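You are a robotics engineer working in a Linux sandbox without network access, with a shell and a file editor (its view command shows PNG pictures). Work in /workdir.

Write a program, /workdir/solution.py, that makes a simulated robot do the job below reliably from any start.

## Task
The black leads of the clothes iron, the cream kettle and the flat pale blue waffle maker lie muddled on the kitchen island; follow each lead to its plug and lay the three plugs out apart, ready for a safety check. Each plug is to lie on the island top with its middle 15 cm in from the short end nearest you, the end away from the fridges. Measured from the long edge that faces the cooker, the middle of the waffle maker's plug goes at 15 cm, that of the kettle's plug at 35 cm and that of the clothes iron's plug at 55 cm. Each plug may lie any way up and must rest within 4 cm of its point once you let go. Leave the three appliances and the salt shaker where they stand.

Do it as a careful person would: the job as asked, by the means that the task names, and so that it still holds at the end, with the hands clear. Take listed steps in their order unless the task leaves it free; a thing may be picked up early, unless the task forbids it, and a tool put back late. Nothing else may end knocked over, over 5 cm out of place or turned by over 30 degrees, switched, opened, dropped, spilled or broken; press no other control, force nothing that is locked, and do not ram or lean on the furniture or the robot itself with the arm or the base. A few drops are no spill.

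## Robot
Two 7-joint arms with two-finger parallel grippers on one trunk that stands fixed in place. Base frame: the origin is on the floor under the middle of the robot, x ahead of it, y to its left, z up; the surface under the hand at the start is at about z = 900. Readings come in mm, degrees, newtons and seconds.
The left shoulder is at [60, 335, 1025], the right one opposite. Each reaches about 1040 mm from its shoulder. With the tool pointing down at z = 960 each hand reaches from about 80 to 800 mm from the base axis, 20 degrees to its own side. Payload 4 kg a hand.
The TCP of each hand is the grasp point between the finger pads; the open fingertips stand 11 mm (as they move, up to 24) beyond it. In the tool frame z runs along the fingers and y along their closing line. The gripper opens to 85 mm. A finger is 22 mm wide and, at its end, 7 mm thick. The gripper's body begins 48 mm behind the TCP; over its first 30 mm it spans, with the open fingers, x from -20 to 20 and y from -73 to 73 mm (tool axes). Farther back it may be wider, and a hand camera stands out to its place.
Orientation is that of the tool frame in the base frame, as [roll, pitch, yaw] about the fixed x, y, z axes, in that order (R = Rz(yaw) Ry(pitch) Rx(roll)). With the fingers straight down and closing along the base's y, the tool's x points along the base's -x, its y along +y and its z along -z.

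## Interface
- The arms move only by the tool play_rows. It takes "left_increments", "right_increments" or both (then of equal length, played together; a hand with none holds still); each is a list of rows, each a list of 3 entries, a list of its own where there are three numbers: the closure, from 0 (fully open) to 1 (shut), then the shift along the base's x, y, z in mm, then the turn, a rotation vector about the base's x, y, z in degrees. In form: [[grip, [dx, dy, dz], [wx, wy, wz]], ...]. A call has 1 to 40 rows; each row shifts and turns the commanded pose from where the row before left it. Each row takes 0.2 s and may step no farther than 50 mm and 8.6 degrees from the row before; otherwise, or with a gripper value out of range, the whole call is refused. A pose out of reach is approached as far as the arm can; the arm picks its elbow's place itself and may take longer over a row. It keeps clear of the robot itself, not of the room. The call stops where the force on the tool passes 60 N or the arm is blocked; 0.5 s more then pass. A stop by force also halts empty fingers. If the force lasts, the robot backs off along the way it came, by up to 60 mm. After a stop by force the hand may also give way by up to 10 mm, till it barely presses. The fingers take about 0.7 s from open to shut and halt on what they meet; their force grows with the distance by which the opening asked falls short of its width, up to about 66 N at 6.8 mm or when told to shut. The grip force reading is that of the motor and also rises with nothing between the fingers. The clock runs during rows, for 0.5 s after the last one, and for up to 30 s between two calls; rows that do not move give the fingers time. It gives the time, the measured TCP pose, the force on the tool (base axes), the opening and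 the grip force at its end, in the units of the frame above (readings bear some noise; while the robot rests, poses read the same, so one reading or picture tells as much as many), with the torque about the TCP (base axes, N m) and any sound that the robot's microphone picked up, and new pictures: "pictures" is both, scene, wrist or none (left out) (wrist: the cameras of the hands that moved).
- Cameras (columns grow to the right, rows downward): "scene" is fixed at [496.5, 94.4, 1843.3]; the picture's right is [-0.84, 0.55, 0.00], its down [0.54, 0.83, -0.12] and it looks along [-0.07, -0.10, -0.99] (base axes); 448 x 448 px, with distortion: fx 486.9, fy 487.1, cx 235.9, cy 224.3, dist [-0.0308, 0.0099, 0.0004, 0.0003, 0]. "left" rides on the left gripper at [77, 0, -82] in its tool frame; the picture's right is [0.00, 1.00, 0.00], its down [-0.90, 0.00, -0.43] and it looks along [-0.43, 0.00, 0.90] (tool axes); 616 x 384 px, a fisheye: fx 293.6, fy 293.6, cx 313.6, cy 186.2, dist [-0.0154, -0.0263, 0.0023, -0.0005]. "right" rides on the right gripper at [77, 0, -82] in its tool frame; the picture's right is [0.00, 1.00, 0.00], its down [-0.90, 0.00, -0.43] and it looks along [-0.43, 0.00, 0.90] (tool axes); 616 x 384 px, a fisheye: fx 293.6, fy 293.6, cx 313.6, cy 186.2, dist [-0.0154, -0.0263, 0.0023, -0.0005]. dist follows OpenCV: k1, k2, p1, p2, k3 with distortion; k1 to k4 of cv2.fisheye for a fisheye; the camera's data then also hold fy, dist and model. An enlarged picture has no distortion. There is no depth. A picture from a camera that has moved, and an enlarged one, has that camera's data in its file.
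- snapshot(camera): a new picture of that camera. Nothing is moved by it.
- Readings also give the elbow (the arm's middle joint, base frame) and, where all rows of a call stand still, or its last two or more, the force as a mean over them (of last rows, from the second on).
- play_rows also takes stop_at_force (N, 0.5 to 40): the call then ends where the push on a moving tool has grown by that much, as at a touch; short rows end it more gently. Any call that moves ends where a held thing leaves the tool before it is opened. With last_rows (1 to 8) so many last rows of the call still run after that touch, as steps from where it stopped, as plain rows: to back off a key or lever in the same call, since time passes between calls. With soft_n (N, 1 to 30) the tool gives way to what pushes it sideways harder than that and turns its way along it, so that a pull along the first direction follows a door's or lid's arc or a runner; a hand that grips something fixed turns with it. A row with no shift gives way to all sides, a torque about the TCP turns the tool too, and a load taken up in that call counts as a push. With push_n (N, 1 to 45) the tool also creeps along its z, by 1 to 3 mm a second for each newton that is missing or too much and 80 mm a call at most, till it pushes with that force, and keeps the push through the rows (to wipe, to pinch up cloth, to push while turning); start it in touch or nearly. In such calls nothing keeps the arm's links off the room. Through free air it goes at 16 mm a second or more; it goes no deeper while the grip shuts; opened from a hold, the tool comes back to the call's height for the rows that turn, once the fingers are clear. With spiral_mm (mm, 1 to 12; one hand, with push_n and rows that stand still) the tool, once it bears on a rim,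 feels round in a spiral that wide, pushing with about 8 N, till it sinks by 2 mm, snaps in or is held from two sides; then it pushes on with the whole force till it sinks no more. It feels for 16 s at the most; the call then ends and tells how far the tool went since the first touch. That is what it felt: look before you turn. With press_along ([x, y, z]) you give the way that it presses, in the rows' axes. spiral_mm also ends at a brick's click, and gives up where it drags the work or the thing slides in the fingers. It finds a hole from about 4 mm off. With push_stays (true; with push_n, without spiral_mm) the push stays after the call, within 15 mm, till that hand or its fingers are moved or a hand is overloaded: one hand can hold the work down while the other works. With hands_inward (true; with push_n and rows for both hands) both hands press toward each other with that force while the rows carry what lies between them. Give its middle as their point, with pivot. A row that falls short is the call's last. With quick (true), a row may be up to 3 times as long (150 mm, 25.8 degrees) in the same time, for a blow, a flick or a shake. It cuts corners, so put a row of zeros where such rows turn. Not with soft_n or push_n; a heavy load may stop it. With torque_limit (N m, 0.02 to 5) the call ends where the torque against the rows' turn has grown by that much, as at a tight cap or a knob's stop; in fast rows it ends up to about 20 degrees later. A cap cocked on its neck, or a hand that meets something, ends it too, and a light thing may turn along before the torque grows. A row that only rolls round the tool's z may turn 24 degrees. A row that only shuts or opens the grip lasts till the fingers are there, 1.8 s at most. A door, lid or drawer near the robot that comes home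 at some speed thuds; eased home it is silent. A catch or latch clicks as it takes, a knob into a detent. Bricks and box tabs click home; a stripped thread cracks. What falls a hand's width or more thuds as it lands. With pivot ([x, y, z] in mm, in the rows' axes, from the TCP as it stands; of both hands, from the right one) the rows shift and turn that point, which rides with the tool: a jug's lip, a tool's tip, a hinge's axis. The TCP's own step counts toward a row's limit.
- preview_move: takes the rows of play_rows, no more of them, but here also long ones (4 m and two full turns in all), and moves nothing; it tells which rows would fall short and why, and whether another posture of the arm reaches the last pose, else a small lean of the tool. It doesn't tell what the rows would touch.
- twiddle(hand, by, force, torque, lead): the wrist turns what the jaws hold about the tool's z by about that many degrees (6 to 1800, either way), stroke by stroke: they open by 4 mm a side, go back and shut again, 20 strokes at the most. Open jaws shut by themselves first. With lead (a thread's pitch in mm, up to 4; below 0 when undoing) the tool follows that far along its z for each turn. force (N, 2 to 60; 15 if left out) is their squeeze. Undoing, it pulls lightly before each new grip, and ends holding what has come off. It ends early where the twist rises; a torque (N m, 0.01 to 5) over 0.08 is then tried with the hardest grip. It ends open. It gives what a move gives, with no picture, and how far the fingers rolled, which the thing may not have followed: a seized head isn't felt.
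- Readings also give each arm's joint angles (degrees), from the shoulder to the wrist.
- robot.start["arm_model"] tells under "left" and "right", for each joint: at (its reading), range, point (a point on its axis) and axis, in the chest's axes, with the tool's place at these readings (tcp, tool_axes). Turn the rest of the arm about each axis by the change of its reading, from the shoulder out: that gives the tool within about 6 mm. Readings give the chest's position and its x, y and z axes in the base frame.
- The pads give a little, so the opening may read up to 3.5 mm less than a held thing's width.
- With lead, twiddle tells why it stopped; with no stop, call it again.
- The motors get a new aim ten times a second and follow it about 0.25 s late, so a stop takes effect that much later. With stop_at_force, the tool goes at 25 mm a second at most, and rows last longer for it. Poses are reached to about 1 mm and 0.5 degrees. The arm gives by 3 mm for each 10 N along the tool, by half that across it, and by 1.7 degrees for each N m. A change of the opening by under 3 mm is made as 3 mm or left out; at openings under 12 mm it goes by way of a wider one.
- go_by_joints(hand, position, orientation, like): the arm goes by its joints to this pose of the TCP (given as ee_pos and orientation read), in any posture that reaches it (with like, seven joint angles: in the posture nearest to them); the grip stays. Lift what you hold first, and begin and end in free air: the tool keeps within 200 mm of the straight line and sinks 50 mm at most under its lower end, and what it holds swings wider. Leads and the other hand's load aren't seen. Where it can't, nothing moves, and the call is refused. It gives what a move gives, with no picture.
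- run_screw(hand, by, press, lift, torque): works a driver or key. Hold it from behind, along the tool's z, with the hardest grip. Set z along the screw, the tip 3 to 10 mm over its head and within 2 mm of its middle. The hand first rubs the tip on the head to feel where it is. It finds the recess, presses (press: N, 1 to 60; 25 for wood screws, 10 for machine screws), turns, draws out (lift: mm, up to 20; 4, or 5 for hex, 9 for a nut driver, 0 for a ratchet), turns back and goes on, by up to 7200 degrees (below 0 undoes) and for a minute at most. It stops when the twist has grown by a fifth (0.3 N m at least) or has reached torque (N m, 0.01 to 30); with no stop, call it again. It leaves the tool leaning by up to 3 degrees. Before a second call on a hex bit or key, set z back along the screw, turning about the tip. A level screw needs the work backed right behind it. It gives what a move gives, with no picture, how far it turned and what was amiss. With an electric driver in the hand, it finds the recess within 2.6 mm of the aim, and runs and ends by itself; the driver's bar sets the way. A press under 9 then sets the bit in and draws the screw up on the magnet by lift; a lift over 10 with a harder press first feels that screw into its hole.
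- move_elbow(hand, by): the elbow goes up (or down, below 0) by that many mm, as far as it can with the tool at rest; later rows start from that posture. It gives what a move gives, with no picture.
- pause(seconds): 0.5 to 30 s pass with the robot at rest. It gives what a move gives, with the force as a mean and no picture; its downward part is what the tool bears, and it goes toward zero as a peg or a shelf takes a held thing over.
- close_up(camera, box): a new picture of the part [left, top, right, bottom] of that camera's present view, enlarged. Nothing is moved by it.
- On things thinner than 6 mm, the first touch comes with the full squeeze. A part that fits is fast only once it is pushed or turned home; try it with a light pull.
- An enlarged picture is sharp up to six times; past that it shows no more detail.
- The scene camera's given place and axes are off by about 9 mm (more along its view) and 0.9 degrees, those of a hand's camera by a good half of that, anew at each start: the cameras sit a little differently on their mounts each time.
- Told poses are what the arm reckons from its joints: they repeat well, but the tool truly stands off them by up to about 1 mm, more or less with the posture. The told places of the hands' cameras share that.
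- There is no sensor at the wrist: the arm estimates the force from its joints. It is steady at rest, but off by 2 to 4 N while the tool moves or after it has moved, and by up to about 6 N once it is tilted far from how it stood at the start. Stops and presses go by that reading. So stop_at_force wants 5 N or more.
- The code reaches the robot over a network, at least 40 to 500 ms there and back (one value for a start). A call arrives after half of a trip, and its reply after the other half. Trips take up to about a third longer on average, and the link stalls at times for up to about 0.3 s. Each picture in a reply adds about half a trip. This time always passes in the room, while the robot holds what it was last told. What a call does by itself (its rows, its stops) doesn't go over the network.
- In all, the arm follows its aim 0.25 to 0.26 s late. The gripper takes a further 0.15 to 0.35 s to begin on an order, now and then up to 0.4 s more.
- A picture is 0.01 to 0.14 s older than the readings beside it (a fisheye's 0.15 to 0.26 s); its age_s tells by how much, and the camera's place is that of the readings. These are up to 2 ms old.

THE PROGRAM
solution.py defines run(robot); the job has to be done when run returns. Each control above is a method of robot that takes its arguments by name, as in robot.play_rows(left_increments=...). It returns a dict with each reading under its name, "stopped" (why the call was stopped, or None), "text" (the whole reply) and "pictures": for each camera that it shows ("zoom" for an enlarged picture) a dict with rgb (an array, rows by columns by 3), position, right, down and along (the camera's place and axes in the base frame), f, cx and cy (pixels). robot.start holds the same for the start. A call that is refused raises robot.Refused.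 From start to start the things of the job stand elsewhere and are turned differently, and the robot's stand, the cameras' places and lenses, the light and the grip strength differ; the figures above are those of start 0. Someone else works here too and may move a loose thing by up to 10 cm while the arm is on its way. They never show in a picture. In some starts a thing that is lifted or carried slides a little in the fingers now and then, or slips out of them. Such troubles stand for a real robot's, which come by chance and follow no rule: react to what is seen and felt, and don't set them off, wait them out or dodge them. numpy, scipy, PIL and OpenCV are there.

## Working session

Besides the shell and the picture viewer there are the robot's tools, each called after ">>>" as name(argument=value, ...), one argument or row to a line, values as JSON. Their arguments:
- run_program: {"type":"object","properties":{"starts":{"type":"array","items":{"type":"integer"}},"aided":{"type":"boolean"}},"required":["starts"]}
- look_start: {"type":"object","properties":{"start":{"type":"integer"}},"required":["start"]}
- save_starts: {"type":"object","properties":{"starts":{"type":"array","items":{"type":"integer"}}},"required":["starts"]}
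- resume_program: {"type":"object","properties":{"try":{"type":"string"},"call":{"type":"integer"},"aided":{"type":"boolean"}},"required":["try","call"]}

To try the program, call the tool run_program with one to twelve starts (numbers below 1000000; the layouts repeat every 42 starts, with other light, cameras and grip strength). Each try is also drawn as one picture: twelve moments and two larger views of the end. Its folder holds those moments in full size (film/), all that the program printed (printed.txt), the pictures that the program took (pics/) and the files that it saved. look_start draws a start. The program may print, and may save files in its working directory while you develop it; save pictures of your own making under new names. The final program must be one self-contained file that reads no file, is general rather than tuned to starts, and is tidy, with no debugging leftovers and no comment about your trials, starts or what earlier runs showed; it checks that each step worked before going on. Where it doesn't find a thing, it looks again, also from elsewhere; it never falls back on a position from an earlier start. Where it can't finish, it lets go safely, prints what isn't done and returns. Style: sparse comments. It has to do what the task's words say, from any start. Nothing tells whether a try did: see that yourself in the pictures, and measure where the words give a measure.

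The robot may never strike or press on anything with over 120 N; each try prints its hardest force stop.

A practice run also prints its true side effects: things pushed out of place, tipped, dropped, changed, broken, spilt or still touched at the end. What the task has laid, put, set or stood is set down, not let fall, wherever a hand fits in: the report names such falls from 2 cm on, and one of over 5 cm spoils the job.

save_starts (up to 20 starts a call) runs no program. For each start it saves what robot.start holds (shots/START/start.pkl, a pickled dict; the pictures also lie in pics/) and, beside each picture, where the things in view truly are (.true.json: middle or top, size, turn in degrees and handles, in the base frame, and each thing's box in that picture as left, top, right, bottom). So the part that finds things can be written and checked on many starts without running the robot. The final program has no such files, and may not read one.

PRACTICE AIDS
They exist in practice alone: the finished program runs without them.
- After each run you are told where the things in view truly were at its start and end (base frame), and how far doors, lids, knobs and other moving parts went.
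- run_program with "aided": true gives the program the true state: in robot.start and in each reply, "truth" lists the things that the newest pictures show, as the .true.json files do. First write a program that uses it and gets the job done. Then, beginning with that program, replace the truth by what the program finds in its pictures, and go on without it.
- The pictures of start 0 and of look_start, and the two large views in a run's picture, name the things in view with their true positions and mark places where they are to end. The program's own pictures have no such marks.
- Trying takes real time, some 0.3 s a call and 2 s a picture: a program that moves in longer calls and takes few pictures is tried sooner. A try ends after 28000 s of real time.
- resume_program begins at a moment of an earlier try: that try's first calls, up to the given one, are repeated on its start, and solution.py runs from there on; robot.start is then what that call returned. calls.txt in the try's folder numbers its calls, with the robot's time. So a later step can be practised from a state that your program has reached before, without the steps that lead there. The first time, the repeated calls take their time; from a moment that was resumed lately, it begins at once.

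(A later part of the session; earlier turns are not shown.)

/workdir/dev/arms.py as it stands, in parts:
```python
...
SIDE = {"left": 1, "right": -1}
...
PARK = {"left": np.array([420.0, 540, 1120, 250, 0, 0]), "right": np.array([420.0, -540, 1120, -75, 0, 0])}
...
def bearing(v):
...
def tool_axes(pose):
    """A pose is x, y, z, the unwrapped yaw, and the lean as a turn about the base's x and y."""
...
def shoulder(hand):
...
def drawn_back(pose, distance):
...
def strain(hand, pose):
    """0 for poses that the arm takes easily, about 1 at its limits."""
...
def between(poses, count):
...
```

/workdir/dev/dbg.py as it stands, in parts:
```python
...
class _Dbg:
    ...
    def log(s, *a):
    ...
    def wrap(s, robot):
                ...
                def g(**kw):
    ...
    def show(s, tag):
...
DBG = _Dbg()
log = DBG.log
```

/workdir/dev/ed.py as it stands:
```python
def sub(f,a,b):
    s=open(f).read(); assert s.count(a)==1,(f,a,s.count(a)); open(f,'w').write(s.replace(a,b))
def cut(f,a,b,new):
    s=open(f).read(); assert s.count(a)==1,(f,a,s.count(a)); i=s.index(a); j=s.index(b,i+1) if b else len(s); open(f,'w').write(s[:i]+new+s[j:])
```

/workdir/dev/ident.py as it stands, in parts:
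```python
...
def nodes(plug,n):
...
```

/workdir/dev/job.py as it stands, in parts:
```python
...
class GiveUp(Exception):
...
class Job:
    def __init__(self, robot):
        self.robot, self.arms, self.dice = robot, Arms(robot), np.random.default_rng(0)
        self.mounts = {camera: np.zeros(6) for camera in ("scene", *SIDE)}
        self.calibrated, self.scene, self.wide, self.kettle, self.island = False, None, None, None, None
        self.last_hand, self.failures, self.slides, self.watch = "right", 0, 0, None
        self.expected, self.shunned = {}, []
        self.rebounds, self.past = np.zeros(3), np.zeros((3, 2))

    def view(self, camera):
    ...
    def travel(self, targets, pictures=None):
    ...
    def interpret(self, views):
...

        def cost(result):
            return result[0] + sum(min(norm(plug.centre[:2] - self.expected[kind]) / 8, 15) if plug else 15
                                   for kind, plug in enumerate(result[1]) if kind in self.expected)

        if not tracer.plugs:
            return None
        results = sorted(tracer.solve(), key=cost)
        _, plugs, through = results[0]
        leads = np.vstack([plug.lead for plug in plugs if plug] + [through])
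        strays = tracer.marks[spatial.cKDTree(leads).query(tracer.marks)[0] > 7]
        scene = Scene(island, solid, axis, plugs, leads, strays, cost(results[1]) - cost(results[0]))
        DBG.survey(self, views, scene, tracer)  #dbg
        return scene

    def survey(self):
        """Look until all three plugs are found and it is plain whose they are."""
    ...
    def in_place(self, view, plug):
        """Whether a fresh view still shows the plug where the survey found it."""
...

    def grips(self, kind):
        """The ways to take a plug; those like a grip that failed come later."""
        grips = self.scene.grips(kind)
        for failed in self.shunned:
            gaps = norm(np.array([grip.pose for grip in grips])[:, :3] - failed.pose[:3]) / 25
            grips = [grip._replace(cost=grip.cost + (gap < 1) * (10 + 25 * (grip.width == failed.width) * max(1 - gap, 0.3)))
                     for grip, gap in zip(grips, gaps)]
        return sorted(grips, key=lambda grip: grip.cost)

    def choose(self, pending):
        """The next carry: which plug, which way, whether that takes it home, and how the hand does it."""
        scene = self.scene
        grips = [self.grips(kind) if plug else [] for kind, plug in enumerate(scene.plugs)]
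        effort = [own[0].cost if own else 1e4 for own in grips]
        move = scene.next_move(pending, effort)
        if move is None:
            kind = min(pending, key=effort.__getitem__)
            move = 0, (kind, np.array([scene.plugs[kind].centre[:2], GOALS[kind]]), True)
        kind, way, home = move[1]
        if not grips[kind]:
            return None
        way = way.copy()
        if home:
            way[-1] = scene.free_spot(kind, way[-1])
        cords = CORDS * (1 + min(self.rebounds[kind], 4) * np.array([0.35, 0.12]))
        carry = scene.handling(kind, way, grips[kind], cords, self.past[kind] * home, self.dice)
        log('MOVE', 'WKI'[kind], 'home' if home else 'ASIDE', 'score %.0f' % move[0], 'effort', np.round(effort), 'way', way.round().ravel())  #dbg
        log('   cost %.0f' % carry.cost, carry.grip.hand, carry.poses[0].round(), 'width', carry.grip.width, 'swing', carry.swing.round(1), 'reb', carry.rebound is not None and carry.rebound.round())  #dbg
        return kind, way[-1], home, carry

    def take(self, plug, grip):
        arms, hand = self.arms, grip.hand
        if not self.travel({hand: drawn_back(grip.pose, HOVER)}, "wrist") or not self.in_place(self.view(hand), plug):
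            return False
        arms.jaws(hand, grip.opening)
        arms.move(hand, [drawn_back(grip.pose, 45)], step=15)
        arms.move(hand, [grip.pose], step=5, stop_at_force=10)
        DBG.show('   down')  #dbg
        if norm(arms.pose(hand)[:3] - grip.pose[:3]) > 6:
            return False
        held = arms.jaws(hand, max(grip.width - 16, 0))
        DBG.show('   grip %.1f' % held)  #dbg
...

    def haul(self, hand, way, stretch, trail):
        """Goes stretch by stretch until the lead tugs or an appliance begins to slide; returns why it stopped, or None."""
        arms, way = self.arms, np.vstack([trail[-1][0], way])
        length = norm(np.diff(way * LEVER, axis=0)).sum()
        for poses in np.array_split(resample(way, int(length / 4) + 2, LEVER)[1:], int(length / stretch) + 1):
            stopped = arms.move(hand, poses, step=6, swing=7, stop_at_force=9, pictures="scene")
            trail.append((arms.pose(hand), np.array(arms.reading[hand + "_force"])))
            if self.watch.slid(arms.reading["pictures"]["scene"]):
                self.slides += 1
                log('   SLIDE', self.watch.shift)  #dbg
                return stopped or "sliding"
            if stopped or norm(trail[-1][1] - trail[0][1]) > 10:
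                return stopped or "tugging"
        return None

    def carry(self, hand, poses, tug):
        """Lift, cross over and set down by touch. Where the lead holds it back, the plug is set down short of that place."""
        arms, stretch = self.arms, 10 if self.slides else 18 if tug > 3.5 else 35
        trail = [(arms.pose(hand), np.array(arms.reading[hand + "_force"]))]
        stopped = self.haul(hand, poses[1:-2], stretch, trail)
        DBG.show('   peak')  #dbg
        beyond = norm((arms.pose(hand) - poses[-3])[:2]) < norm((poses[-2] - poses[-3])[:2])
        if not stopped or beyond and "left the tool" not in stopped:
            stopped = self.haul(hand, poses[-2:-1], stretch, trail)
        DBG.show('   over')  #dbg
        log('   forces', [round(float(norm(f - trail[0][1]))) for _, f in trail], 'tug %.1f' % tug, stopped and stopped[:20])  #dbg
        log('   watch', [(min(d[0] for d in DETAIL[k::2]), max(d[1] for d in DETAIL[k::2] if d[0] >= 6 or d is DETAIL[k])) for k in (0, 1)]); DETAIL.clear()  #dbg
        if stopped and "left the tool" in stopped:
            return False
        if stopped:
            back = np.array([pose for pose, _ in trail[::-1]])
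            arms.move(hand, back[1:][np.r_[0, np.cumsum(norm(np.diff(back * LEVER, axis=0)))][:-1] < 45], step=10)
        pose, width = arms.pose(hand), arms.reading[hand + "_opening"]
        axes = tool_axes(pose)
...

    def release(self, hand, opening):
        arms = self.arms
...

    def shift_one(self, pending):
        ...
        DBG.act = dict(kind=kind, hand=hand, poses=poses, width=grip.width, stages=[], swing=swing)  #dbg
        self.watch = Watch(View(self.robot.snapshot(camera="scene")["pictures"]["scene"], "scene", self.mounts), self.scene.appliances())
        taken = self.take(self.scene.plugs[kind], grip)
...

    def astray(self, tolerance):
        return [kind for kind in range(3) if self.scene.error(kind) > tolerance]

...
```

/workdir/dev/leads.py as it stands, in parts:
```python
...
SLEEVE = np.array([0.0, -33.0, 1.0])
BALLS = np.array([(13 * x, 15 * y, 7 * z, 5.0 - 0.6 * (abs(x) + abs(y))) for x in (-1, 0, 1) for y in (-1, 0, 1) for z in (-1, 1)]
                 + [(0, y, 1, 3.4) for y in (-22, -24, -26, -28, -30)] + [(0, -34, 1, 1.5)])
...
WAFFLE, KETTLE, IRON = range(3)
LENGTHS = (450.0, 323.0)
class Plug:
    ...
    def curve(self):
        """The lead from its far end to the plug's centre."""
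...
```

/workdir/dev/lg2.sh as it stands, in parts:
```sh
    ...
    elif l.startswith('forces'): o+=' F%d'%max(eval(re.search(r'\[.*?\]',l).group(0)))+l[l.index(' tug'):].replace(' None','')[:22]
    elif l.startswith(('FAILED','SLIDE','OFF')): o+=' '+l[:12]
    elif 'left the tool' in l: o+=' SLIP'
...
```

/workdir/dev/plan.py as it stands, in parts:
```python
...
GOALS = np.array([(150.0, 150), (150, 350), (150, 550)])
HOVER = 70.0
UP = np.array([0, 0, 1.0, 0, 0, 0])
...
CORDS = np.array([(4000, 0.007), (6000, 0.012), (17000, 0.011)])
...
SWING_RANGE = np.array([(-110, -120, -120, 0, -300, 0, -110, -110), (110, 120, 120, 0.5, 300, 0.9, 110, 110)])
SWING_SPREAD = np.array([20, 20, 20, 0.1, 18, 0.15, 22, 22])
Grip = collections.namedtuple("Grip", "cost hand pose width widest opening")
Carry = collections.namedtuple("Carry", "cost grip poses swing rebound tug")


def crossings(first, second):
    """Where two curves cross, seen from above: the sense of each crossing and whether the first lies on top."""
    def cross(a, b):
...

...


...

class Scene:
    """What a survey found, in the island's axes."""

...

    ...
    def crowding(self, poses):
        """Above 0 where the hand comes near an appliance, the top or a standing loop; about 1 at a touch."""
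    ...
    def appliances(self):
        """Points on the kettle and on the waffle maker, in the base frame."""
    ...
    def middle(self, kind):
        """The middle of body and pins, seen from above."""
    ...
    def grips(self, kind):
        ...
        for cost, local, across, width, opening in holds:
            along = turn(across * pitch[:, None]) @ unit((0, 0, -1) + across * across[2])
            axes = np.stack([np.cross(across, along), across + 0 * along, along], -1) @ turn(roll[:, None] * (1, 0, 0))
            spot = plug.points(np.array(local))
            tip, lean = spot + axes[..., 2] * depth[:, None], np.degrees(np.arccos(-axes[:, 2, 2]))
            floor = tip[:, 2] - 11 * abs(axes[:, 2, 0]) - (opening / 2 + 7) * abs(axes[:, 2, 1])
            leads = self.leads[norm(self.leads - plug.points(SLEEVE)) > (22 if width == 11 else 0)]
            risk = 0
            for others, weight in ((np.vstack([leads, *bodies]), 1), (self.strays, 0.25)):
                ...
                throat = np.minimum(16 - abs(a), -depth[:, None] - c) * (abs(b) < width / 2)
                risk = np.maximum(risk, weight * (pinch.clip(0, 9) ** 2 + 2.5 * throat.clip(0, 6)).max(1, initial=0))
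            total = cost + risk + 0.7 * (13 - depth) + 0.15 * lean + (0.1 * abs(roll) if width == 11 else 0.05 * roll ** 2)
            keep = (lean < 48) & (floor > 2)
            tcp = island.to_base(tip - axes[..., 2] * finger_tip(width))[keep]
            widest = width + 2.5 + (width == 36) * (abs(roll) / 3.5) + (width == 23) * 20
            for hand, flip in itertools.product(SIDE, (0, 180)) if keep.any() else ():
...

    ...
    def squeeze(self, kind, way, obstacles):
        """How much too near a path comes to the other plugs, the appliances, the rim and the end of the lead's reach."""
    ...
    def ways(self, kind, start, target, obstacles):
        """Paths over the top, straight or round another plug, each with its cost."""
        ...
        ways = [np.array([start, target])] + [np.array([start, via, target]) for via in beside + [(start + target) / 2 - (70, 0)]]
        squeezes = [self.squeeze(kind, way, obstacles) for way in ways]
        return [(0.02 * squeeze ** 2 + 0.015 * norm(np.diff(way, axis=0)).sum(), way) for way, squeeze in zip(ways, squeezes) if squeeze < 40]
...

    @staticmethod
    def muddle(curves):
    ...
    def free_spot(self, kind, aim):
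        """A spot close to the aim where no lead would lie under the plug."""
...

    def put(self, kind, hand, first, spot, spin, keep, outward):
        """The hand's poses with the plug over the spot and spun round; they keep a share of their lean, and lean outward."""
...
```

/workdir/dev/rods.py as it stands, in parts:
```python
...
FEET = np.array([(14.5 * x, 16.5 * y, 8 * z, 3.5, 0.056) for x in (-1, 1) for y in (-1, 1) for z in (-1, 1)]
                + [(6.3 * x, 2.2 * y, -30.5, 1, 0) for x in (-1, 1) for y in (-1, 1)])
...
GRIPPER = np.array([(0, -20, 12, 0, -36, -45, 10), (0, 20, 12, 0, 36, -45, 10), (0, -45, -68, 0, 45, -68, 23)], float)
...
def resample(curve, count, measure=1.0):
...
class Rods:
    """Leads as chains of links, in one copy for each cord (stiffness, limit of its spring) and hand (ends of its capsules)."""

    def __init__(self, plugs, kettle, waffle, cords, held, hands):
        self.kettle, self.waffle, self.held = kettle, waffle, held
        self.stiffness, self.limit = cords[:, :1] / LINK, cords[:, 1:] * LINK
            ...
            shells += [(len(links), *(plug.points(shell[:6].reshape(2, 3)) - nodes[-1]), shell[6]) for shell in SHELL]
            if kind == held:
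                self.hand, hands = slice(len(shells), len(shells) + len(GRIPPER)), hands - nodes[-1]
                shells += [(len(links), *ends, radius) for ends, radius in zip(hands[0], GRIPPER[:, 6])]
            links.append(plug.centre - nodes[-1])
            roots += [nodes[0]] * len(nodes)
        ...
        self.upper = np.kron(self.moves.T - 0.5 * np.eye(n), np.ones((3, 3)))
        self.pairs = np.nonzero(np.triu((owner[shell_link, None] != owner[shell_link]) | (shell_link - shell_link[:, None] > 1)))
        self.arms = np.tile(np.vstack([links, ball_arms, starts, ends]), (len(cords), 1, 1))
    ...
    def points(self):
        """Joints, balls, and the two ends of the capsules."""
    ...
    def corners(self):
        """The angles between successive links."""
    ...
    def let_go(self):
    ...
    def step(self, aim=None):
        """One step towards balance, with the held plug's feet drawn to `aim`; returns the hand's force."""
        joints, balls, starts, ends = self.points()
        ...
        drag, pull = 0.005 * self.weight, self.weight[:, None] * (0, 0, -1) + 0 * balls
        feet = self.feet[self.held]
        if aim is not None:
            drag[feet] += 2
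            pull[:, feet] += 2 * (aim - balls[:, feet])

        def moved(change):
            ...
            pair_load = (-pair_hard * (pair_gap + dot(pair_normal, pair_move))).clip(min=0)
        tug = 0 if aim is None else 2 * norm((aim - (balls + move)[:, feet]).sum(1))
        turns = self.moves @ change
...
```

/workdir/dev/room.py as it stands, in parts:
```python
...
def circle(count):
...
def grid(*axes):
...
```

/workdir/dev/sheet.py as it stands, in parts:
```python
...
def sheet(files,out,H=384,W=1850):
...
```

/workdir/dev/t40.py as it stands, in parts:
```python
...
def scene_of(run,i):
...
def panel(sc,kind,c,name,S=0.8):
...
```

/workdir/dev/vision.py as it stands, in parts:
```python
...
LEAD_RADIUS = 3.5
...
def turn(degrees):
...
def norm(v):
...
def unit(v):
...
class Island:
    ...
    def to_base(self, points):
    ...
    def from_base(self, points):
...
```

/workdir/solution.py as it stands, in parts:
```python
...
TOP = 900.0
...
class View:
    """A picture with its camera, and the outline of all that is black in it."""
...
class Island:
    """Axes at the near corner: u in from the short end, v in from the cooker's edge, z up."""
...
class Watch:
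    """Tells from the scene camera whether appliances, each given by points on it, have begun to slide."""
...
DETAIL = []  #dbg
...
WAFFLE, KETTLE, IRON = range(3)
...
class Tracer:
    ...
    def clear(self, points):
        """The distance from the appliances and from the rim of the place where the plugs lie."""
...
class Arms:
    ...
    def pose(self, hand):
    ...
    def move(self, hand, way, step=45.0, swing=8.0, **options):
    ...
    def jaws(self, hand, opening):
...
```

View /workdir/view/a.png

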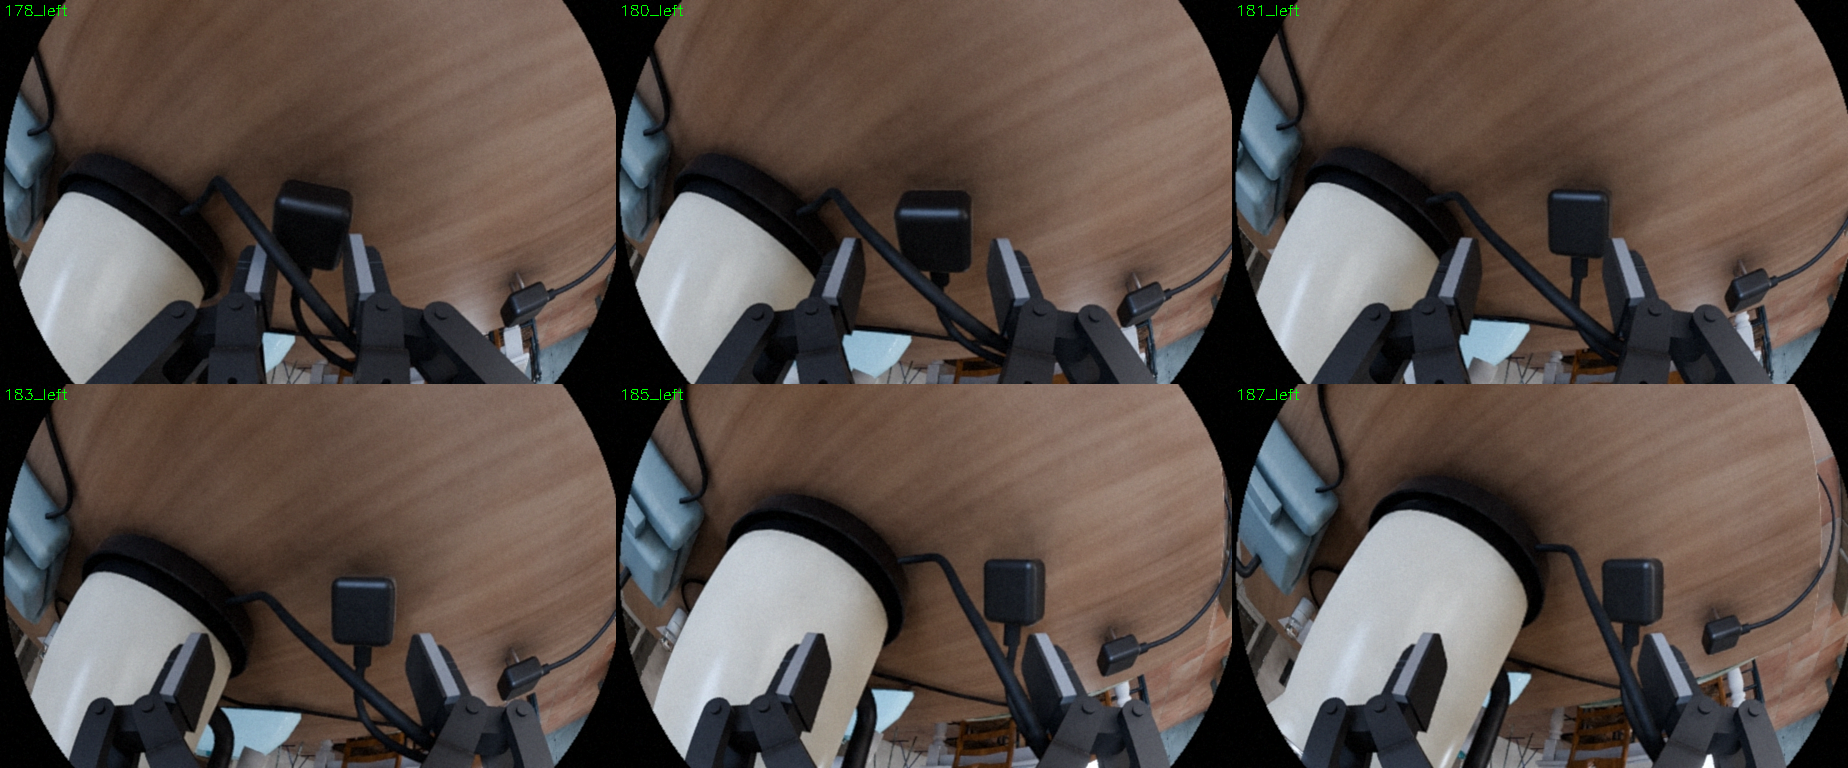

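```bash
cd /workdir/dev; export OMP_NUM_THREADS=1 OPENBLAS_NUM_THREADS=1; cp plan.py plan_016.py; cp job.py job_016.py; cp rods.py rods_016.py; python - <<'EOF'
from ed import *
# rods: hold any link
sub('rods.py','def __init__(self, plugs, kettle, waffle, cords, held, hands):\n        self.kettle, self.waffle, self.held = kettle, waffle, held',
 'def __init__(self, plugs, kettle, waffle, cords, load, hands):\n        self.kettle, self.waffle = kettle, waffle')
sub('rods.py','''            if kind == held:
                self.hand, hands = slice(len(shells), len(shells) + len(GRIPPER)), hands - nodes[-1]
                shells += [(len(links), *ends, radius) for ends, radius in zip(hands[0], GRIPPER[:, 6])]
''','''            if kind == load.kind:
                held = norm((nodes[1:] + nodes[:-1]) / 2 - load.anchor).argmin() if load.by_lead else len(nodes) - 1
                link, hands = len(roots) + held, hands - nodes[held]
                self.hand, self.handle = slice(len(shells), len(shells) + len(GRIPPER)), self.feet[kind]
                shells += [(link, *ends, radius) for ends, radius in zip(hands[0], GRIPPER[:, 6])]
                if load.by_lead:
                    self.handle = slice(len(balls), len(balls) + 8)
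                    balls += [(link, load.anchor + corner - nodes[held], -1000, 0, 0, 0) for corner in FEET[:8, :3]]
''')
sub('rods.py','(shell_link - shell_link[:, None] > 1)))','(abs(shell_link - shell_link[:, None]) > 1)))')
sub('rods.py',"with the held plug's feet drawn to `aim`","with the balls of the held part drawn to `aim`")
sub('rods.py','''        feet = self.feet[self.held]
        if aim is not None:
            drag[feet] += 2
            pull[:, feet] += 2 * (aim - balls[:, feet])
''','''        if aim is not None:
            drag[self.handle] += 2
            pull[:, self.handle] += 2 * (aim - balls[:, self.handle])
''')
sub('rods.py','(balls + move)[:, feet])','(balls + move)[:, self.handle])')

sub('plan.py','''Carry = collections.namedtuple("Carry", "cost grip poses swing rebound tug")''',
'''Load = collections.namedtuple("Load", "kind by_lead anchor axes")
Carry = collections.namedtuple("Carry", "cost load grip poses swing rebound tug")''')
sub('plan.py','class Scene:','''def cover(points, centre):
    """From 0 to 1, how much these points of leads are in the way of a hand that takes a plug from above."""
    offset = points - centre[..., None, :]
    return (((55 - norm(offset[..., :2])) / 30).clip(0, 1) * (offset[..., 2] / 15 + 0.7).clip(0, 1)).max(-1, initial=0)


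class Scene:''')
cut('plan.py','    def grips(self, kind):','            along = turn(across * pitch','''    def plug_grips(self, kind):
        """Ways to take a plug: across its body, by its faces or by its sleeve."""
        plug = self.plugs[kind]
        x, y, z = plug.axes.T
        holds = [(abs(shift) * 0.5, plug.centre + shift * y, x, 36, 56) for shift in (0, -8, 8, 15)]
        holds += [(14, plug.centre - 13 * y, z, 23, 60), (30 + 60 * abs(y[2]), plug.points(SLEEVE), level_normal(y), 11, 34)]
        return self.grips(holds, plug)

    def grips(self, holds, own=None):
        """Hand poses for holds (cost, place, closing line, width, opening), the best first."""
        island, found = self.island, []
        bodies = [plug.points(BALLS[:, :3] * 1.1) for plug in self.plugs if plug and plug is not own]
        pitch, roll, depth = grid(range(-40, 41, 10), range(-24, 25, 8), (13, 7, 2)).reshape(-1, 3).T
        for cost, spot, across, width, opening in holds:
''')
sub('plan.py','            spot = plug.points(np.array(local))\n','')
sub('plan.py','leads = self.leads[norm(self.leads - plug.points(SLEEVE)) > (22 if width == 11 else 0)]\n            risk = 0','leads, risk = self.leads[norm(self.leads - spot) > 22 * (width < 12)], 0')
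sub('plan.py','''                risk = np.maximum(risk, weight * (pinch.clip(0, 9) ** 2 + 2.5 * throat.clip(0, 6)).max(1, initial=0))''',
'''                snag = throat.clip(0, 6) * np.interp(-c, (35, 55), (2.5, 7))
                risk = np.maximum(risk, weight * (pinch.clip(0, 9) ** 2 + snag).max(1, initial=0))''')
sub('plan.py','''            leads, risk = self.leads[norm(self.leads - spot) > 22 * (width < 12)], 0
            for others, weight in ((np.vstack([leads, *bodies]), 1), (self.strays, 0.25)):''','''            leads, risk = self.leads[norm(self.leads - spot) > 22 * (width < 12)], 0
            for others, weight in ((np.vstack([leads, *bodies]), 1), (self.strays, 0.2)):''')
sub('plan.py','(0.1 * abs(roll) if width == 11 else 0.05 * roll ** 2)','(0.1 * abs(roll) if width < 12 else 0.05 * roll ** 2)')
sub('plan.py','def crossings(first, second):','''def level_normal(direction):
    return unit(np.cross(direction, (0, 0, 1)))


def crossings(first, second):''')
cut('plan.py','        squeezes = [self.squeeze','    @staticmethod','''        costs = [0.02 * self.squeeze(kind, way, obstacles) ** 2 + 0.015 * norm(np.diff(way, axis=0)).sum() for way in ways]
        return [(costs[i], ways[i]) for i in np.argsort(costs)[:4]]

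    def next_move(self, effort, curves=None, height=200):
        """(cost, plug, way) of the first carry in the order that brings the plugs home with the fewest leads hooked together."""
        curves = curves or {kind: plug.curve() for kind, plug in enumerate(self.plugs) if plug}
        if not effort:
            return self.muddle(curves), None, None
        options = []
        for kind in effort:
            rest, later = [curves[other] for other in curves if other != kind], {other: effort[other] for other in effort if other != kind}
            pinned = sum((~crossings(curves[kind], curve)[1]).sum() * (1 if curve[-1, 2] < 200 else 0.2) for curve in rest)
            price = 35 * min(pinned, 2) + effort[kind] * (1 if height == 200 else 0.3)
            for toll, way in self.ways(kind, curves[kind][-1, :2], GOALS[kind], [curve[-1, :2] for curve in rest]):
                after = {**curves, kind: np.vstack([curves[kind], np.column_stack([way, np.full(len(way), height)])])}
                options.append((price + toll + self.next_move(later, after, height + 20)[0], kind, way))
        return min(options, key=lambda option: option[0])

''')
cut('plan.py','    def put(self, kind',None,'''    def put(self, load, hand, first, spot, spin, keep, outward):
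        """The hand's poses with the load over the spot and spun round; they keep a share of their lean, and lean outward."""
        island, last = self.island, first.copy()
        last[:, 3] += spin
        last[:, 4:] = keep[:, None] * first[:, 4:] @ turn([0, 0, spin])[:2, :2].T
        last[:, 4:] += outward[:, None] * level_normal(island.to_base([*spot, 0]) - shoulder(hand))[:2]
        change = island.axes @ tool_axes(last) @ tool_axes(first).transpose(0, 2, 1) @ island.axes.T
        held = change @ (island.from_base(first[:, :3]) - load.anchor)[..., None]
        last[:, :3] = island.to_base((*spot, 18 if load.by_lead else load.anchor[2]) + held[..., 0])
        return last, change @ load.axes

    def carry(self, load, way, grips, swing):
        """The handiest grip for this swing, and the hand's poses from there to the release."""
        further, past, (stay, spin, early), bulge = swing[0], swing[1:3], swing[3:6], swing[6:]
        way = np.array([way[0], (way[1] if len(way) > 2 else way.mean(0)) + bulge, way[-1] + past, way[-1] + stay * past])
        others = [plug.centre[:2] for kind, plug in enumerate(self.plugs) if plug and (kind != load.kind or load.by_lead)]
        share, lift, found = np.array([[0], [early], [1]]), np.clip(60 - load.anchor[2], 18, 35), []
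        for hand in SIDE:
            own = [grip for grip in grips if grip.hand == hand][:40]
            pick, keep, outward = grid(range(len(own)), (1, 0.5, 0), (0, 15)).reshape(-1, 3).T
            own = [own[int(i)] for i in pick]
            first = np.array([grip.pose for grip in own])
            peak, _ = self.put(load, hand, first, way[-2], spin + further, keep, outward)
            last, axes = self.put(load, hand, first, way[-1], spin, keep, outward)
            roll, pitch = np.degrees(np.arcsin(axes[:, 2, :2].clip(-1, 1))).T
            total = (np.array([grip.cost for grip in own]) + 0.01 * abs(first[:, 3] - PARK[hand][3]) + 0.05 * norm(last[:, 4:])
                     + 0.5 * abs(roll - np.degrees(np.arcsin(load.axes[2, 0]))) + 0.3 * (abs(pitch - 10) - 20).clip(min=0)
                     + 80 * strain(hand, np.array([peak, last, drawn_back(last, HOVER)])).max(0))
            for i in np.argsort(total)[[0, 2, 6, 14, 30]]:
                poses = first[i] + share * (peak[i] - first[i])
                poses[:, :2] += (way[:-1] - way[0] - share * (way[-2] - way[0])) @ self.island.axes[:2, :2]
                poses = np.vstack([first[i], np.vstack([poses, last[i]]) + lift * UP, last[i]])
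                swept = between([drawn_back(first[i], HOVER), *poses, drawn_back(last[i], HOVER)], 7)
                found.append((total[i] + 80 * strain(hand, swept).max() + 100 * self.crowding(swept).max(), own[i], poses))
        cost, grip, poses = min(found, key=lambda entry: entry[0])
        cost += 0.02 * self.squeeze(load.kind, way, others) ** 2 + 0.015 * (abs(spin) + abs(further) + norm(past) + norm(bulge))
        return Carry(cost, load, grip, poses, swing, None, 0 if load.kind == IRON else np.inf)

    def rehearse(self, carries, aims, cords):
        """Plays carries of one load through with a model of the leads, and adds to their cost what comes of them."""
        bound = min(carry.cost for carry in carries) + 50
        load, carries = carries[0].load, [carry for carry in carries if carry.cost < bound]
        plugs = {kind: plug for kind, plug in enumerate(self.plugs) if plug and plug.traced}
        count = int(max(norm(np.diff(carry.poses, axis=0)).sum() for carry in carries) / 12) + 2
        poses = np.repeat([resample(carry.poses, count) for carry in carries], len(cords), 0).swapaxes(0, 1)
        axes, places = self.island.axes @ tool_axes(poses), self.island.from_base(poses[..., None, :3])
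        hands = places[0] + GRIPPER[:, :6].reshape(-1, 3) @ axes[0].swapaxes(-1, -2)
        rods = Rods(plugs, self.kettle, self.plugs[WAFFLE].lead[-1, 0] if WAFFLE in plugs else np.inf,
                    np.tile(cords, (len(carries), 1)), load, hands.reshape(len(hands), -1, 2, 3))
        path = places + (rods.points()[1][:, rods.handle] - places[0]) @ axes[0] @ axes.swapaxes(-1, -2)
        path = np.concatenate([path, path[[-1] * 3]])
        if not load.by_lead:
            clearance = (path[..., 2] - FEET[:, 3]).min(-1, keepdims=True)
            path[..., 2] -= np.concatenate([clearance[:-3].clip(max=0), clearance[-3:]])
        tug = np.sort([rods.step(step) for step in path[1:]][2:-3], 0)[-2]
        before = rods.points()[1][:, rods.feet[load.kind]]
        rods.let_go()
        for _ in range(22):
            rods.step()
        joints, balls, starts, ends = rods.points()
        after, excess = balls[:, rods.feet[load.kind]], (tug - 2.5).clip(0, 12)
        cost = 0.2 * norm(after - before).max(1) + 5 * excess + 0.5 * excess ** 2 + 0.3 * (10 - joints[..., :2]).clip(min=0).max((1, 2))
        cost += 0.1 * (joints[..., 2] - 50).clip(min=0).max(1) + 10 * ((rods.corners() - 0.6).clip(min=0) ** 2).sum(1)
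        leads = np.concatenate([starts, (starts + ends) / 2], 1)
        for kind, own in rods.feet.items():
            centre, error = balls[:, own][:, :8].mean(1), norm(balls[:, own, :2].mean(1) - aims[kind])
            hindrance = cover(leads[:, np.tile(rods.clear_of[kind], 2)], centre) + (1 - self.solid.query(centre + 30 * UP[:3])[0] / 80).clip(min=0)
            cost += (40 + 40 * hindrance) * error ** 2 / (error ** 2 + 900) + 0.2 * error
        turned = wrap(bearing(FEET[:, 1] @ after) - bearing(FEET[:, 1] @ before))
        rebound = np.column_stack([turned, (after - before).mean(1)[:, :2]]).reshape(len(carries), -1, 3)
        if SHOW: SHOW.append((carries, joints, balls, rods, cost.reshape(len(carries), -1), tug.reshape(len(carries), -1), rebound))  #dbg
        return [carry._replace(cost=carry.cost + price.mean(), rebound=back.mean(0), tug=pull.max())
                for carry, price, back, pull in zip(carries, np.split(cost, len(carries)), rebound, np.split(tug, len(carries)))]

    def handling(self, kind, way, grips, cords, past, dice):
        """A lead springs back unless it is first bent further than it is to stay; this searches for the right swing."""
        plug, aims = self.plugs[kind], GOALS.copy()
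        load, aims[kind] = Load(kind, False, np.r_[self.middle(kind), plug.centre[2]], plug.axes), way[-1]
        swings = np.array([(0, *past, 0.3, spin, 0.3, 0, 0) for spin in range(-270, 271, 30)])
        if not plug.traced:
            return min((self.carry(load, way, grips, swing) for swing in swings), key=lambda carry: carry.cost + 0.15 * abs(carry.swing[4]))
        swings = np.tile(swings, (3, 1))
        swings[:, 0] += 0.3 * swings[:, 4]
        swings[:, 1:3] += 40 * unit(way[-1] - way[-2]) * (not past.any())
        swings[len(swings) // 3:] += dice.normal(size=swings[len(swings) // 3:].shape) * SWING_SPREAD * (1, 1, 1, 1, 1, 1, 2.5, 2.5)
        tried = []
        for parents, children in ((14, 3), (8, 5), (5, 7), (2, 12), (0, 0)):
            tried += self.rehearse([self.carry(load, way, grips, swing.clip(*SWING_RANGE)) for swing in swings], aims, cords)
            tried.sort(key=lambda carry: carry.cost)
            unlike = [carry for i, carry in enumerate(tried) if sum(abs(carry.swing[4] - better.swing[4]) < 45 for better in tried[:i]) < 2]
            swings = [carry.swing - np.r_[carry.rebound, [0] * 5] * dice.uniform(0.5, 1.8) + dice.normal(size=8) * SWING_SPREAD * min(child, 1)
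                      for carry in unlike[:parents] for child in range(children)]
        return tried[0]

    def uncovering(self, kind, cords):
        """The best way to take hold of a lead that stands over this plug and lay it aside, or None."""
        centre, holds, found = self.plugs[kind].centre, [], []
        for owner, plug in enumerate(self.plugs):
            if plug and (plug.traced or owner == IRON) and cover(plug.lead[6 * (owner == kind):], centre) > 0.3:
                for i in range(10, len(plug.lead) - 10, 4):
                    spot, tangent = plug.lead[i], unit(plug.lead[i - 2] - plug.lead[i + 2])
                    if spot[2] > 18 and norm((spot - centre)[:2]) < 90 and abs(tangent[2]) < 0.8:
                        across = level_normal(tangent)
                        load = Load(owner, True, spot, np.column_stack([across, tangent, np.cross(across, tangent)]))
                        holds.append((self.grips([(0, spot, across, 7, 30)]), load))
        for grips, load in sorted([hold for hold in holds if hold[0]], key=lambda hold: hold[0][0].cost)[:4]:
            targets = np.vstack([centre[:2] + reach * circle(12)[:, :2] for reach in (75, 110, 145)])
            carries = [self.carry(load, np.array([load.anchor[:2], target]), grips, np.array([0, 0, 0, 0, spin, 0.4, 0, 0]))
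                       for target in targets if norm(target - load.anchor[:2]) < 170 and target[0] < centre[0] + 40 for spin in (-45, 0, 45)]
            found += self.rehearse(carries, GOALS, cords) if load.kind != IRON else [
                carry._replace(cost=carry.cost + 100 + 0.2 * norm(carry.poses[-1] - carry.poses[0])) for carry in carries]
        return min(found, key=lambda carry: carry.cost, default=None)
SHOW = []  #dbg
''')
sub('rods.py','''        self.pairs = np.nonzero''','''        cord = self.thickness == LEAD_RADIUS
        self.clear_of = {kind: cord & (shell_link != ball_link[own.start] - 1) for kind, own in self.feet.items()}
        self.pairs = np.nonzero''')
EOF
cat > t47.py <<'EOF'
from t40 import *
out=[]
for a in sys.argv[1:]:
    run,i,k=a.split(':'); k=int(k); sc=scene_of(run,i)
    for p,L in zip(sc.plugs,(*LENGTHS,np.inf)):
        if p: p.traced=abs(5*len(p.lead)/L-1)<0.25
        if p and p.points(FEET[:,:3])[:,2].min()<-8 or p and p.axes[2,2]<-0.8 and p.centre[2]>24: p.axes=p.axes*(-1,1,-1)
    t=time.time(); g=sc.plug_grips(k)
    way=sc.ways(k,sc.plugs[k].centre[:2],GOALS[k],[p.centre[:2] for j,p in enumerate(sc.plugs) if p and j!=k])[0][1]
    for f in (lambda:sc.handling(k,way,g,CORDS,np.zeros(2),np.random.default_rng(0)),lambda:sc.uncovering(k,CORDS)):
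        plan.SHOW[:]=[0]; t=time.time(); c=f()
        if c is None: print(a,'none'); continue
        im,msg=panel(sc,k,c,a[4:]); out.append(im)
        print(a[4:],'LEAD' if c.load.by_lead else 'plug','%.0fs'%(time.time()-t),'best grip %.0f grip %.0f cost %.0f'%(g[0].cost,c.grip.cost,c.cost),'z%d'%c.load.anchor[2],'spin %d'%c.swing[4],msg,flush=True)
sheet(out,'/workdir/view/a.png',330,1800)
EOF
python t47.py 016_start31:3:1 015_start17:0:1 017_start37:0:1 015_start5:0:0 017_start23:0:1 017_start22:0:1
```

```text
start31:3:1 plug 13s best grip 38 grip 38 cost 178 z29 spin 113 sim [ 62. 158. 182.] tug [ 6.3 11.  61. ] reb [12. 46. 25.]
start31:3:1 LEAD 13s best grip 38 grip 4 cost 136 z67 spin -45 sim [128.  96. 137.] tug [4.  5.3 8.6] reb [10. 34. 47.]
start17:0:1 plug 10s best grip 38 grip 48 cost 203 z32 spin 136 sim [ 98.  98. 128.] tug [1.7 2.7 6.5] reb [10. 16. 19.]
start17:0:1 LEAD 15s best grip 38 grip 2 cost 167 z83 spin 45 sim [134. 155. 203.] tug [1.4 2.8 6.9] reb [ 2. 10.  9.]
start37:0:1 plug 11s best grip 39 grip 44 cost 222 z31 spin -31 sim [129. 175. 222.] tug [2.1 3.2 8. ] reb [ 2. 45. 54.]
start37:0:1 LEAD 14s best grip 39 grip 2 cost 191 z84 spin 45 sim [146. 183. 235.] tug [1.4 3.  7.2] reb [ 2. 11. 10.]
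start5:0:0 plug 14s best grip 48 grip 48 cost 187 z30 spin -30 sim [113. 122. 175.] tug [1.2 1.8 4.1] reb [ 1. 36. 71.]
start5:0:0 LEAD 14s best grip 48 grip 12 cost 206 z137 spin 45 sim [172. 186. 213.] tug [1.4 3.5 8.2] reb [ 2. 13. 11.]
start23:0:1 plug 13s best grip 14 grip 14 cost 182 z29 spin -17 sim [150. 154. 188.] tug [1.2 2.  4.8] reb [ 1. 21. 36.]
start23:0:1 LEAD 9s best grip 14 grip 10 cost 222 z51 spin -45 sim [164. 201. 230.] tug [2.6 4.3 7.7] reb [ 4. 41. 44.]
start22:0:1 plug 15s best grip 9 grip 10 cost 155 z31 spin -120 sim [133. 127. 163.] tug [1.4 2.8 6.9] reb [ 3. 18. 29.]
start22:0:1 LEAD 9s best grip 9 grip 11 cost 217 z78 spin -45 sim [201. 189. 218.] tug [1.4 2.8 7.1] reb [15. 23. 24.]
```

View /workdir/view/a.png

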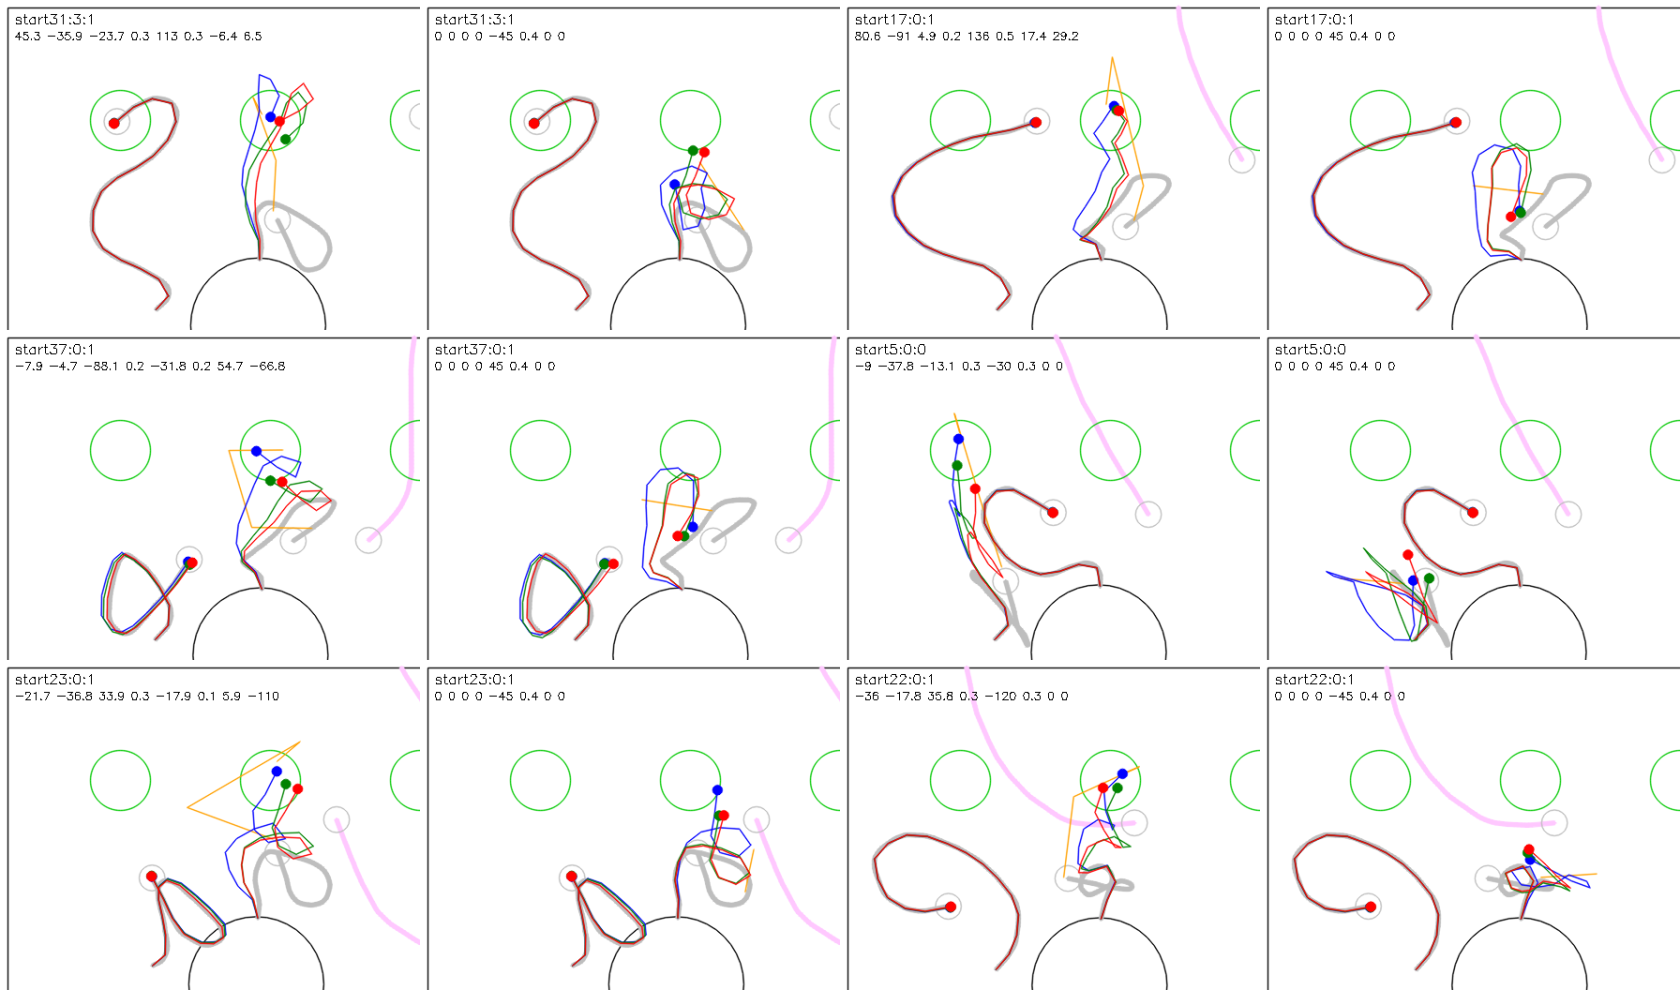

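```bash
cd /workdir/dev; export OMP_NUM_THREADS=1 OPENBLAS_NUM_THREADS=1; python - <<'EOF'
from ed import *
sub('plan.py','np.interp(-c, (35, 55), (2.5, 7))','np.interp(-c, (35, 55), (2.5, 9))')
sub('plan.py','widest = width + 2.5 + (width == 36) * (abs(roll) / 3.5) + (width == 23) * 20','widest = np.where((width == 23) | (width == 36) & (risk < 1), 46, width + 2.5 + (width == 36) * abs(roll) / 3.5)')
sub('plan.py','class Scene:','''def remoteness(error):
    return 40 * error ** 2 / (error ** 2 + 900)


class Scene:''')
sub('plan.py','cost += (40 + 40 * hindrance) * error ** 2 / (error ** 2 + 900) + 0.2 * error','cost += (1 + hindrance) * remoteness(error) + 0.2 * error')
sub('plan.py','''            found += self.rehearse(carries, GOALS, cords) if load.kind != IRON else [
                carry._replace(cost=carry.cost + 100 + 0.2 * norm(carry.poses[-1] - carry.poses[0])) for carry in carries]
''','''            if load.kind == IRON:
                errors = np.array([min(self.error(other), 200) for other in (WAFFLE, KETTLE)])
                rest = (remoteness(errors) + 0.2 * errors).sum()
                found += [carry._replace(cost=carry.cost + rest + 0.1 * norm(carry.poses[-1] - carry.poses[0])) for carry in carries]
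            elif carries:
                found += self.rehearse(carries, GOALS, cords)
''')
sub('job.py','LEVER = ','SIDESTEPS = np.array([(0, 0, 0), (0, 22, 0), (0, -22, 0), (30, 0, 0), (-30, 0, 0)])\nLEVER = ')
sub('job.py','self.expected, self.shunned = {}, []\n        self.rebounds, self.past = np.zeros(3), np.zeros((3, 2))',
 'self.expected, self.trust, self.shunned = {}, 15, []\n        self.rebounds, self.uncoverings, self.past = np.zeros(3), np.zeros(3), np.zeros((3, 2))')
sub('job.py','''            return result[0] + sum(min(norm(plug.centre[:2] - self.expected[kind]) / 8, 15) if plug else 15
                                   for kind, plug in enumerate(result[1]) if kind in self.expected)
''','''            return result[0] + self.trust * sum(min(norm(plug.centre[:2] - self.expected[kind]) / 120, 1) if plug else 1
                                                for kind, plug in enumerate(result[1]) if kind in self.expected)
''')
sub('job.py','''        _, plugs, through = results[0]
''','''        least, plugs, through = results[0]
''')
sub('job.py','''        DBG.survey(self, views, scene, tracer)  #dbg
''','''        if all(plugs):
            self.trust = np.clip((min(result[0] for result in results[1:]) - least) / 2, self.trust, 60)
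        DBG.survey(self, views, scene, tracer)  #dbg
''')
sub('job.py','grips = self.scene.grips(kind)\n        for failed in self.shunned:','grips = self.scene.plug_grips(kind)\n        for failed in self.shunned if grips else ():')
cut('job.py','    def choose(self, pending):','    def haul(self','''    def choose(self, pending):
        """The plug that is next, its aim, and the carry that takes it there or lays a lead off it (None if there is none)."""
        scene, grips = self.scene, {kind: self.grips(kind) for kind in pending}
        effort = {kind: own[0].cost if own else 1e4 for kind, own in grips.items()}
        _, kind, way = scene.next_move(effort)
        way = np.vstack([way[:-1], scene.free_spot(kind, way[-1])])
        cords = CORDS * (1 + min(self.rebounds[kind], 4) * np.array([0.35, 0.12]))
        options = [scene.handling(kind, way, grips[kind], cords, self.past[kind], self.dice)] if grips[kind] else []
        if scene.plugs[kind].traced and self.uncoverings[kind] < 3 and all(carry.grip.cost > 20 or carry.tug > 10 for carry in options):
            options += filter(None, [scene.uncovering(kind, cords)])
        carry = min(options, key=lambda carry: carry.cost, default=None)
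        log('MOVE', 'WKI'[kind], 'LEAD' if carry and carry.load.by_lead else 'home', 'effort', np.round([effort.get(k, -1) for k in range(3)]), 'way', way.round().ravel(), [round(c.cost) for c in options])  #dbg
        if carry: log('   cost %.0f' % carry.cost, carry.grip.hand, carry.poses[0].round(), 'width', carry.grip.width, 'swing', carry.swing.round(1), 'reb', carry.rebound is not None and carry.rebound.round())  #dbg
        return kind, way[-1], carry

    def take(self, grip):
        """Goes down from the hover and grips; whether the jaws hold something of the right width."""
        arms, hand = self.arms, grip.hand
        arms.jaws(hand, grip.opening)
        arms.move(hand, [drawn_back(grip.pose, 45)], step=15)
        arms.move(hand, [grip.pose], step=5, stop_at_force=10)
        DBG.show('   down')  #dbg
        if norm(arms.pose(hand)[:3] - grip.pose[:3]) > 6:
            return False
        held = arms.jaws(hand, max(grip.width - 16, 0))
        DBG.show('   grip %.1f' % held)  #dbg
        return (22 if grip.width > 12 else 2.5) < held < grip.widest

    def state(self, hand):
        return self.arms.pose(hand), np.array(self.arms.reading[hand + "_force"])

''')
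sub('job.py','trail.append((arms.pose(hand), np.array(arms.reading[hand + "_force"])))','trail.append(self.state(hand))')
sub('job.py','''        arms, stretch = self.arms, 10 if self.slides else 18 if tug > 3.5 else 35
        trail = [(arms.pose(hand), np.array(arms.reading[hand + "_force"]))]
''','''        arms, trail = self.arms, [self.state(hand)]
        stretch = 10 if self.slides else 18 if tug > 3.5 else 35
''')
cut('job.py','    def release(self','    def astray(self','''    def release(self, hand):
        """Lets go and draws back. Where a lead has caught on the hand, it goes down again and steps aside first."""
        arms, start = self.arms, self.arms.pose(hand)
        for sidestep in SIDESTEPS:
            out = start + np.r_[(tool_axes(start) @ sidestep)[:2], 0, 0, 0, 0]
            arms.jaws(hand, 85 if sidestep.any() else 58)
            trail = [self.state(hand)]
            if not self.haul(hand, [out, drawn_back(out, 24)], 14, trail):
                arms.jaws(hand, 85)
                if not self.haul(hand, [drawn_back(out, HOVER + 10)], 19, trail):
                    DBG.show('   free')  #dbg
                    return
            DBG.show('   CAUGHT')  #dbg
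            arms.move(hand, [out, start], step=6, stop_at_force=10)
        raise GiveUp("a lead has caught on the %s hand" % hand)

    def attempt(self, kind, carry):
        """One carry from start to end; whether it went as planned."""
        load, grip, hand = carry.load, carry.grip, carry.grip.hand
        DBG.act = dict(kind=kind, hand=hand, poses=carry.poses, width=grip.width, stages=[], swing=carry.swing, load=tuple(load))  #dbg
        self.watch = Watch(View(self.robot.snapshot(camera="scene")["pictures"]["scene"], "scene", self.mounts), self.scene.appliances())
        self.last_hand = hand
        if not self.travel({hand: drawn_back(grip.pose, HOVER)}, "wrist") or not self.in_place(self.view(hand), self.scene.plugs[kind]):
            log('   FAILED hover')  #dbg
            return False
        taken = self.take(grip)
        carried = taken and self.carry(hand, carry.poses, carry.tug)
        if taken and not load.by_lead:
            self.expected[kind] = self.island.from_base(self.arms.pose(hand)[:3])[:2]
        self.release(hand)
        if not carried:
            log('   FAILED', 'carry' if taken else 'take')  #dbg
            self.shunned.append(grip)
        return carried

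    def shift_one(self, pending):
        """One carry and a new survey; how far the plug sprang back goes into its next carry."""
        kind, aim, carry = self.choose(pending) if pending else (None, None, None)
        carried = carry and self.attempt(kind, carry)
        self.failures = 0 if carried else self.failures + 1
        self.survey()
        if carry and carry.load.by_lead:
            self.uncoverings[kind] += 1
        elif carried and self.scene.plugs[kind]:
            rebound = self.scene.middle(kind) - aim
            self.rebounds[kind] += norm(rebound) > 24
            past = carry.swing[1:3] - rebound
            self.past[kind] = past * (norm(rebound) > 24) * min(1, 80 / (norm(past) + 1e-9))

''')
sub('job.py','''        if stopped:
            back =''','''        if stopped:
            self.rebounds[kind] += 1
            back =''')
sub('job.py','def carry(self, hand, poses, tug):','def carry(self, kind, hand, poses, tug):')
sub('job.py','self.carry(hand, carry.poses, carry.tug)','self.carry(kind, hand, carry.poses, carry.tug)')
sub('job.py',"        self.watch = Watch(","        DETAIL.clear()  #dbg\n        self.watch = Watch(")
sub('dbg.py',"'ASIDE', ","'LEAD', 'CAUGHT', ")
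sub('lg2.sh',"('FAILED','SLIDE','OFF')","('FAILED','SLIDE','OFF','CAUGHT')")
EOF
python build.py; python - <<'EOF'
s=open('/workdir/solution.py').read()
s+='''

def run(robot):
    robot = DBG.wrap(robot); job = Job(robot); DBG.job = job
    d = _pickle.load(open("/workdir/runs/016_start31/s4.pkl", "rb")); job.island = isl = Island(*d["island"]); job.mounts = d["mounts"]
    job.scene = Scene(isl, d["solid"], isl.from_base(np.r_[d["K"], TOP])[:2], [None] * 3, d["leads"], d["strays"])
    job.watch = Watch(View(robot.snapshot(camera="scene")["pictures"]["scene"], "scene", job.mounts), job.scene.appliances())
    try: job.release("left")
    finally: print(open("log.txt").read())
'''
open('/workdir/solution.py','w').write(s)
EOF
```

```text
1625 lines
```

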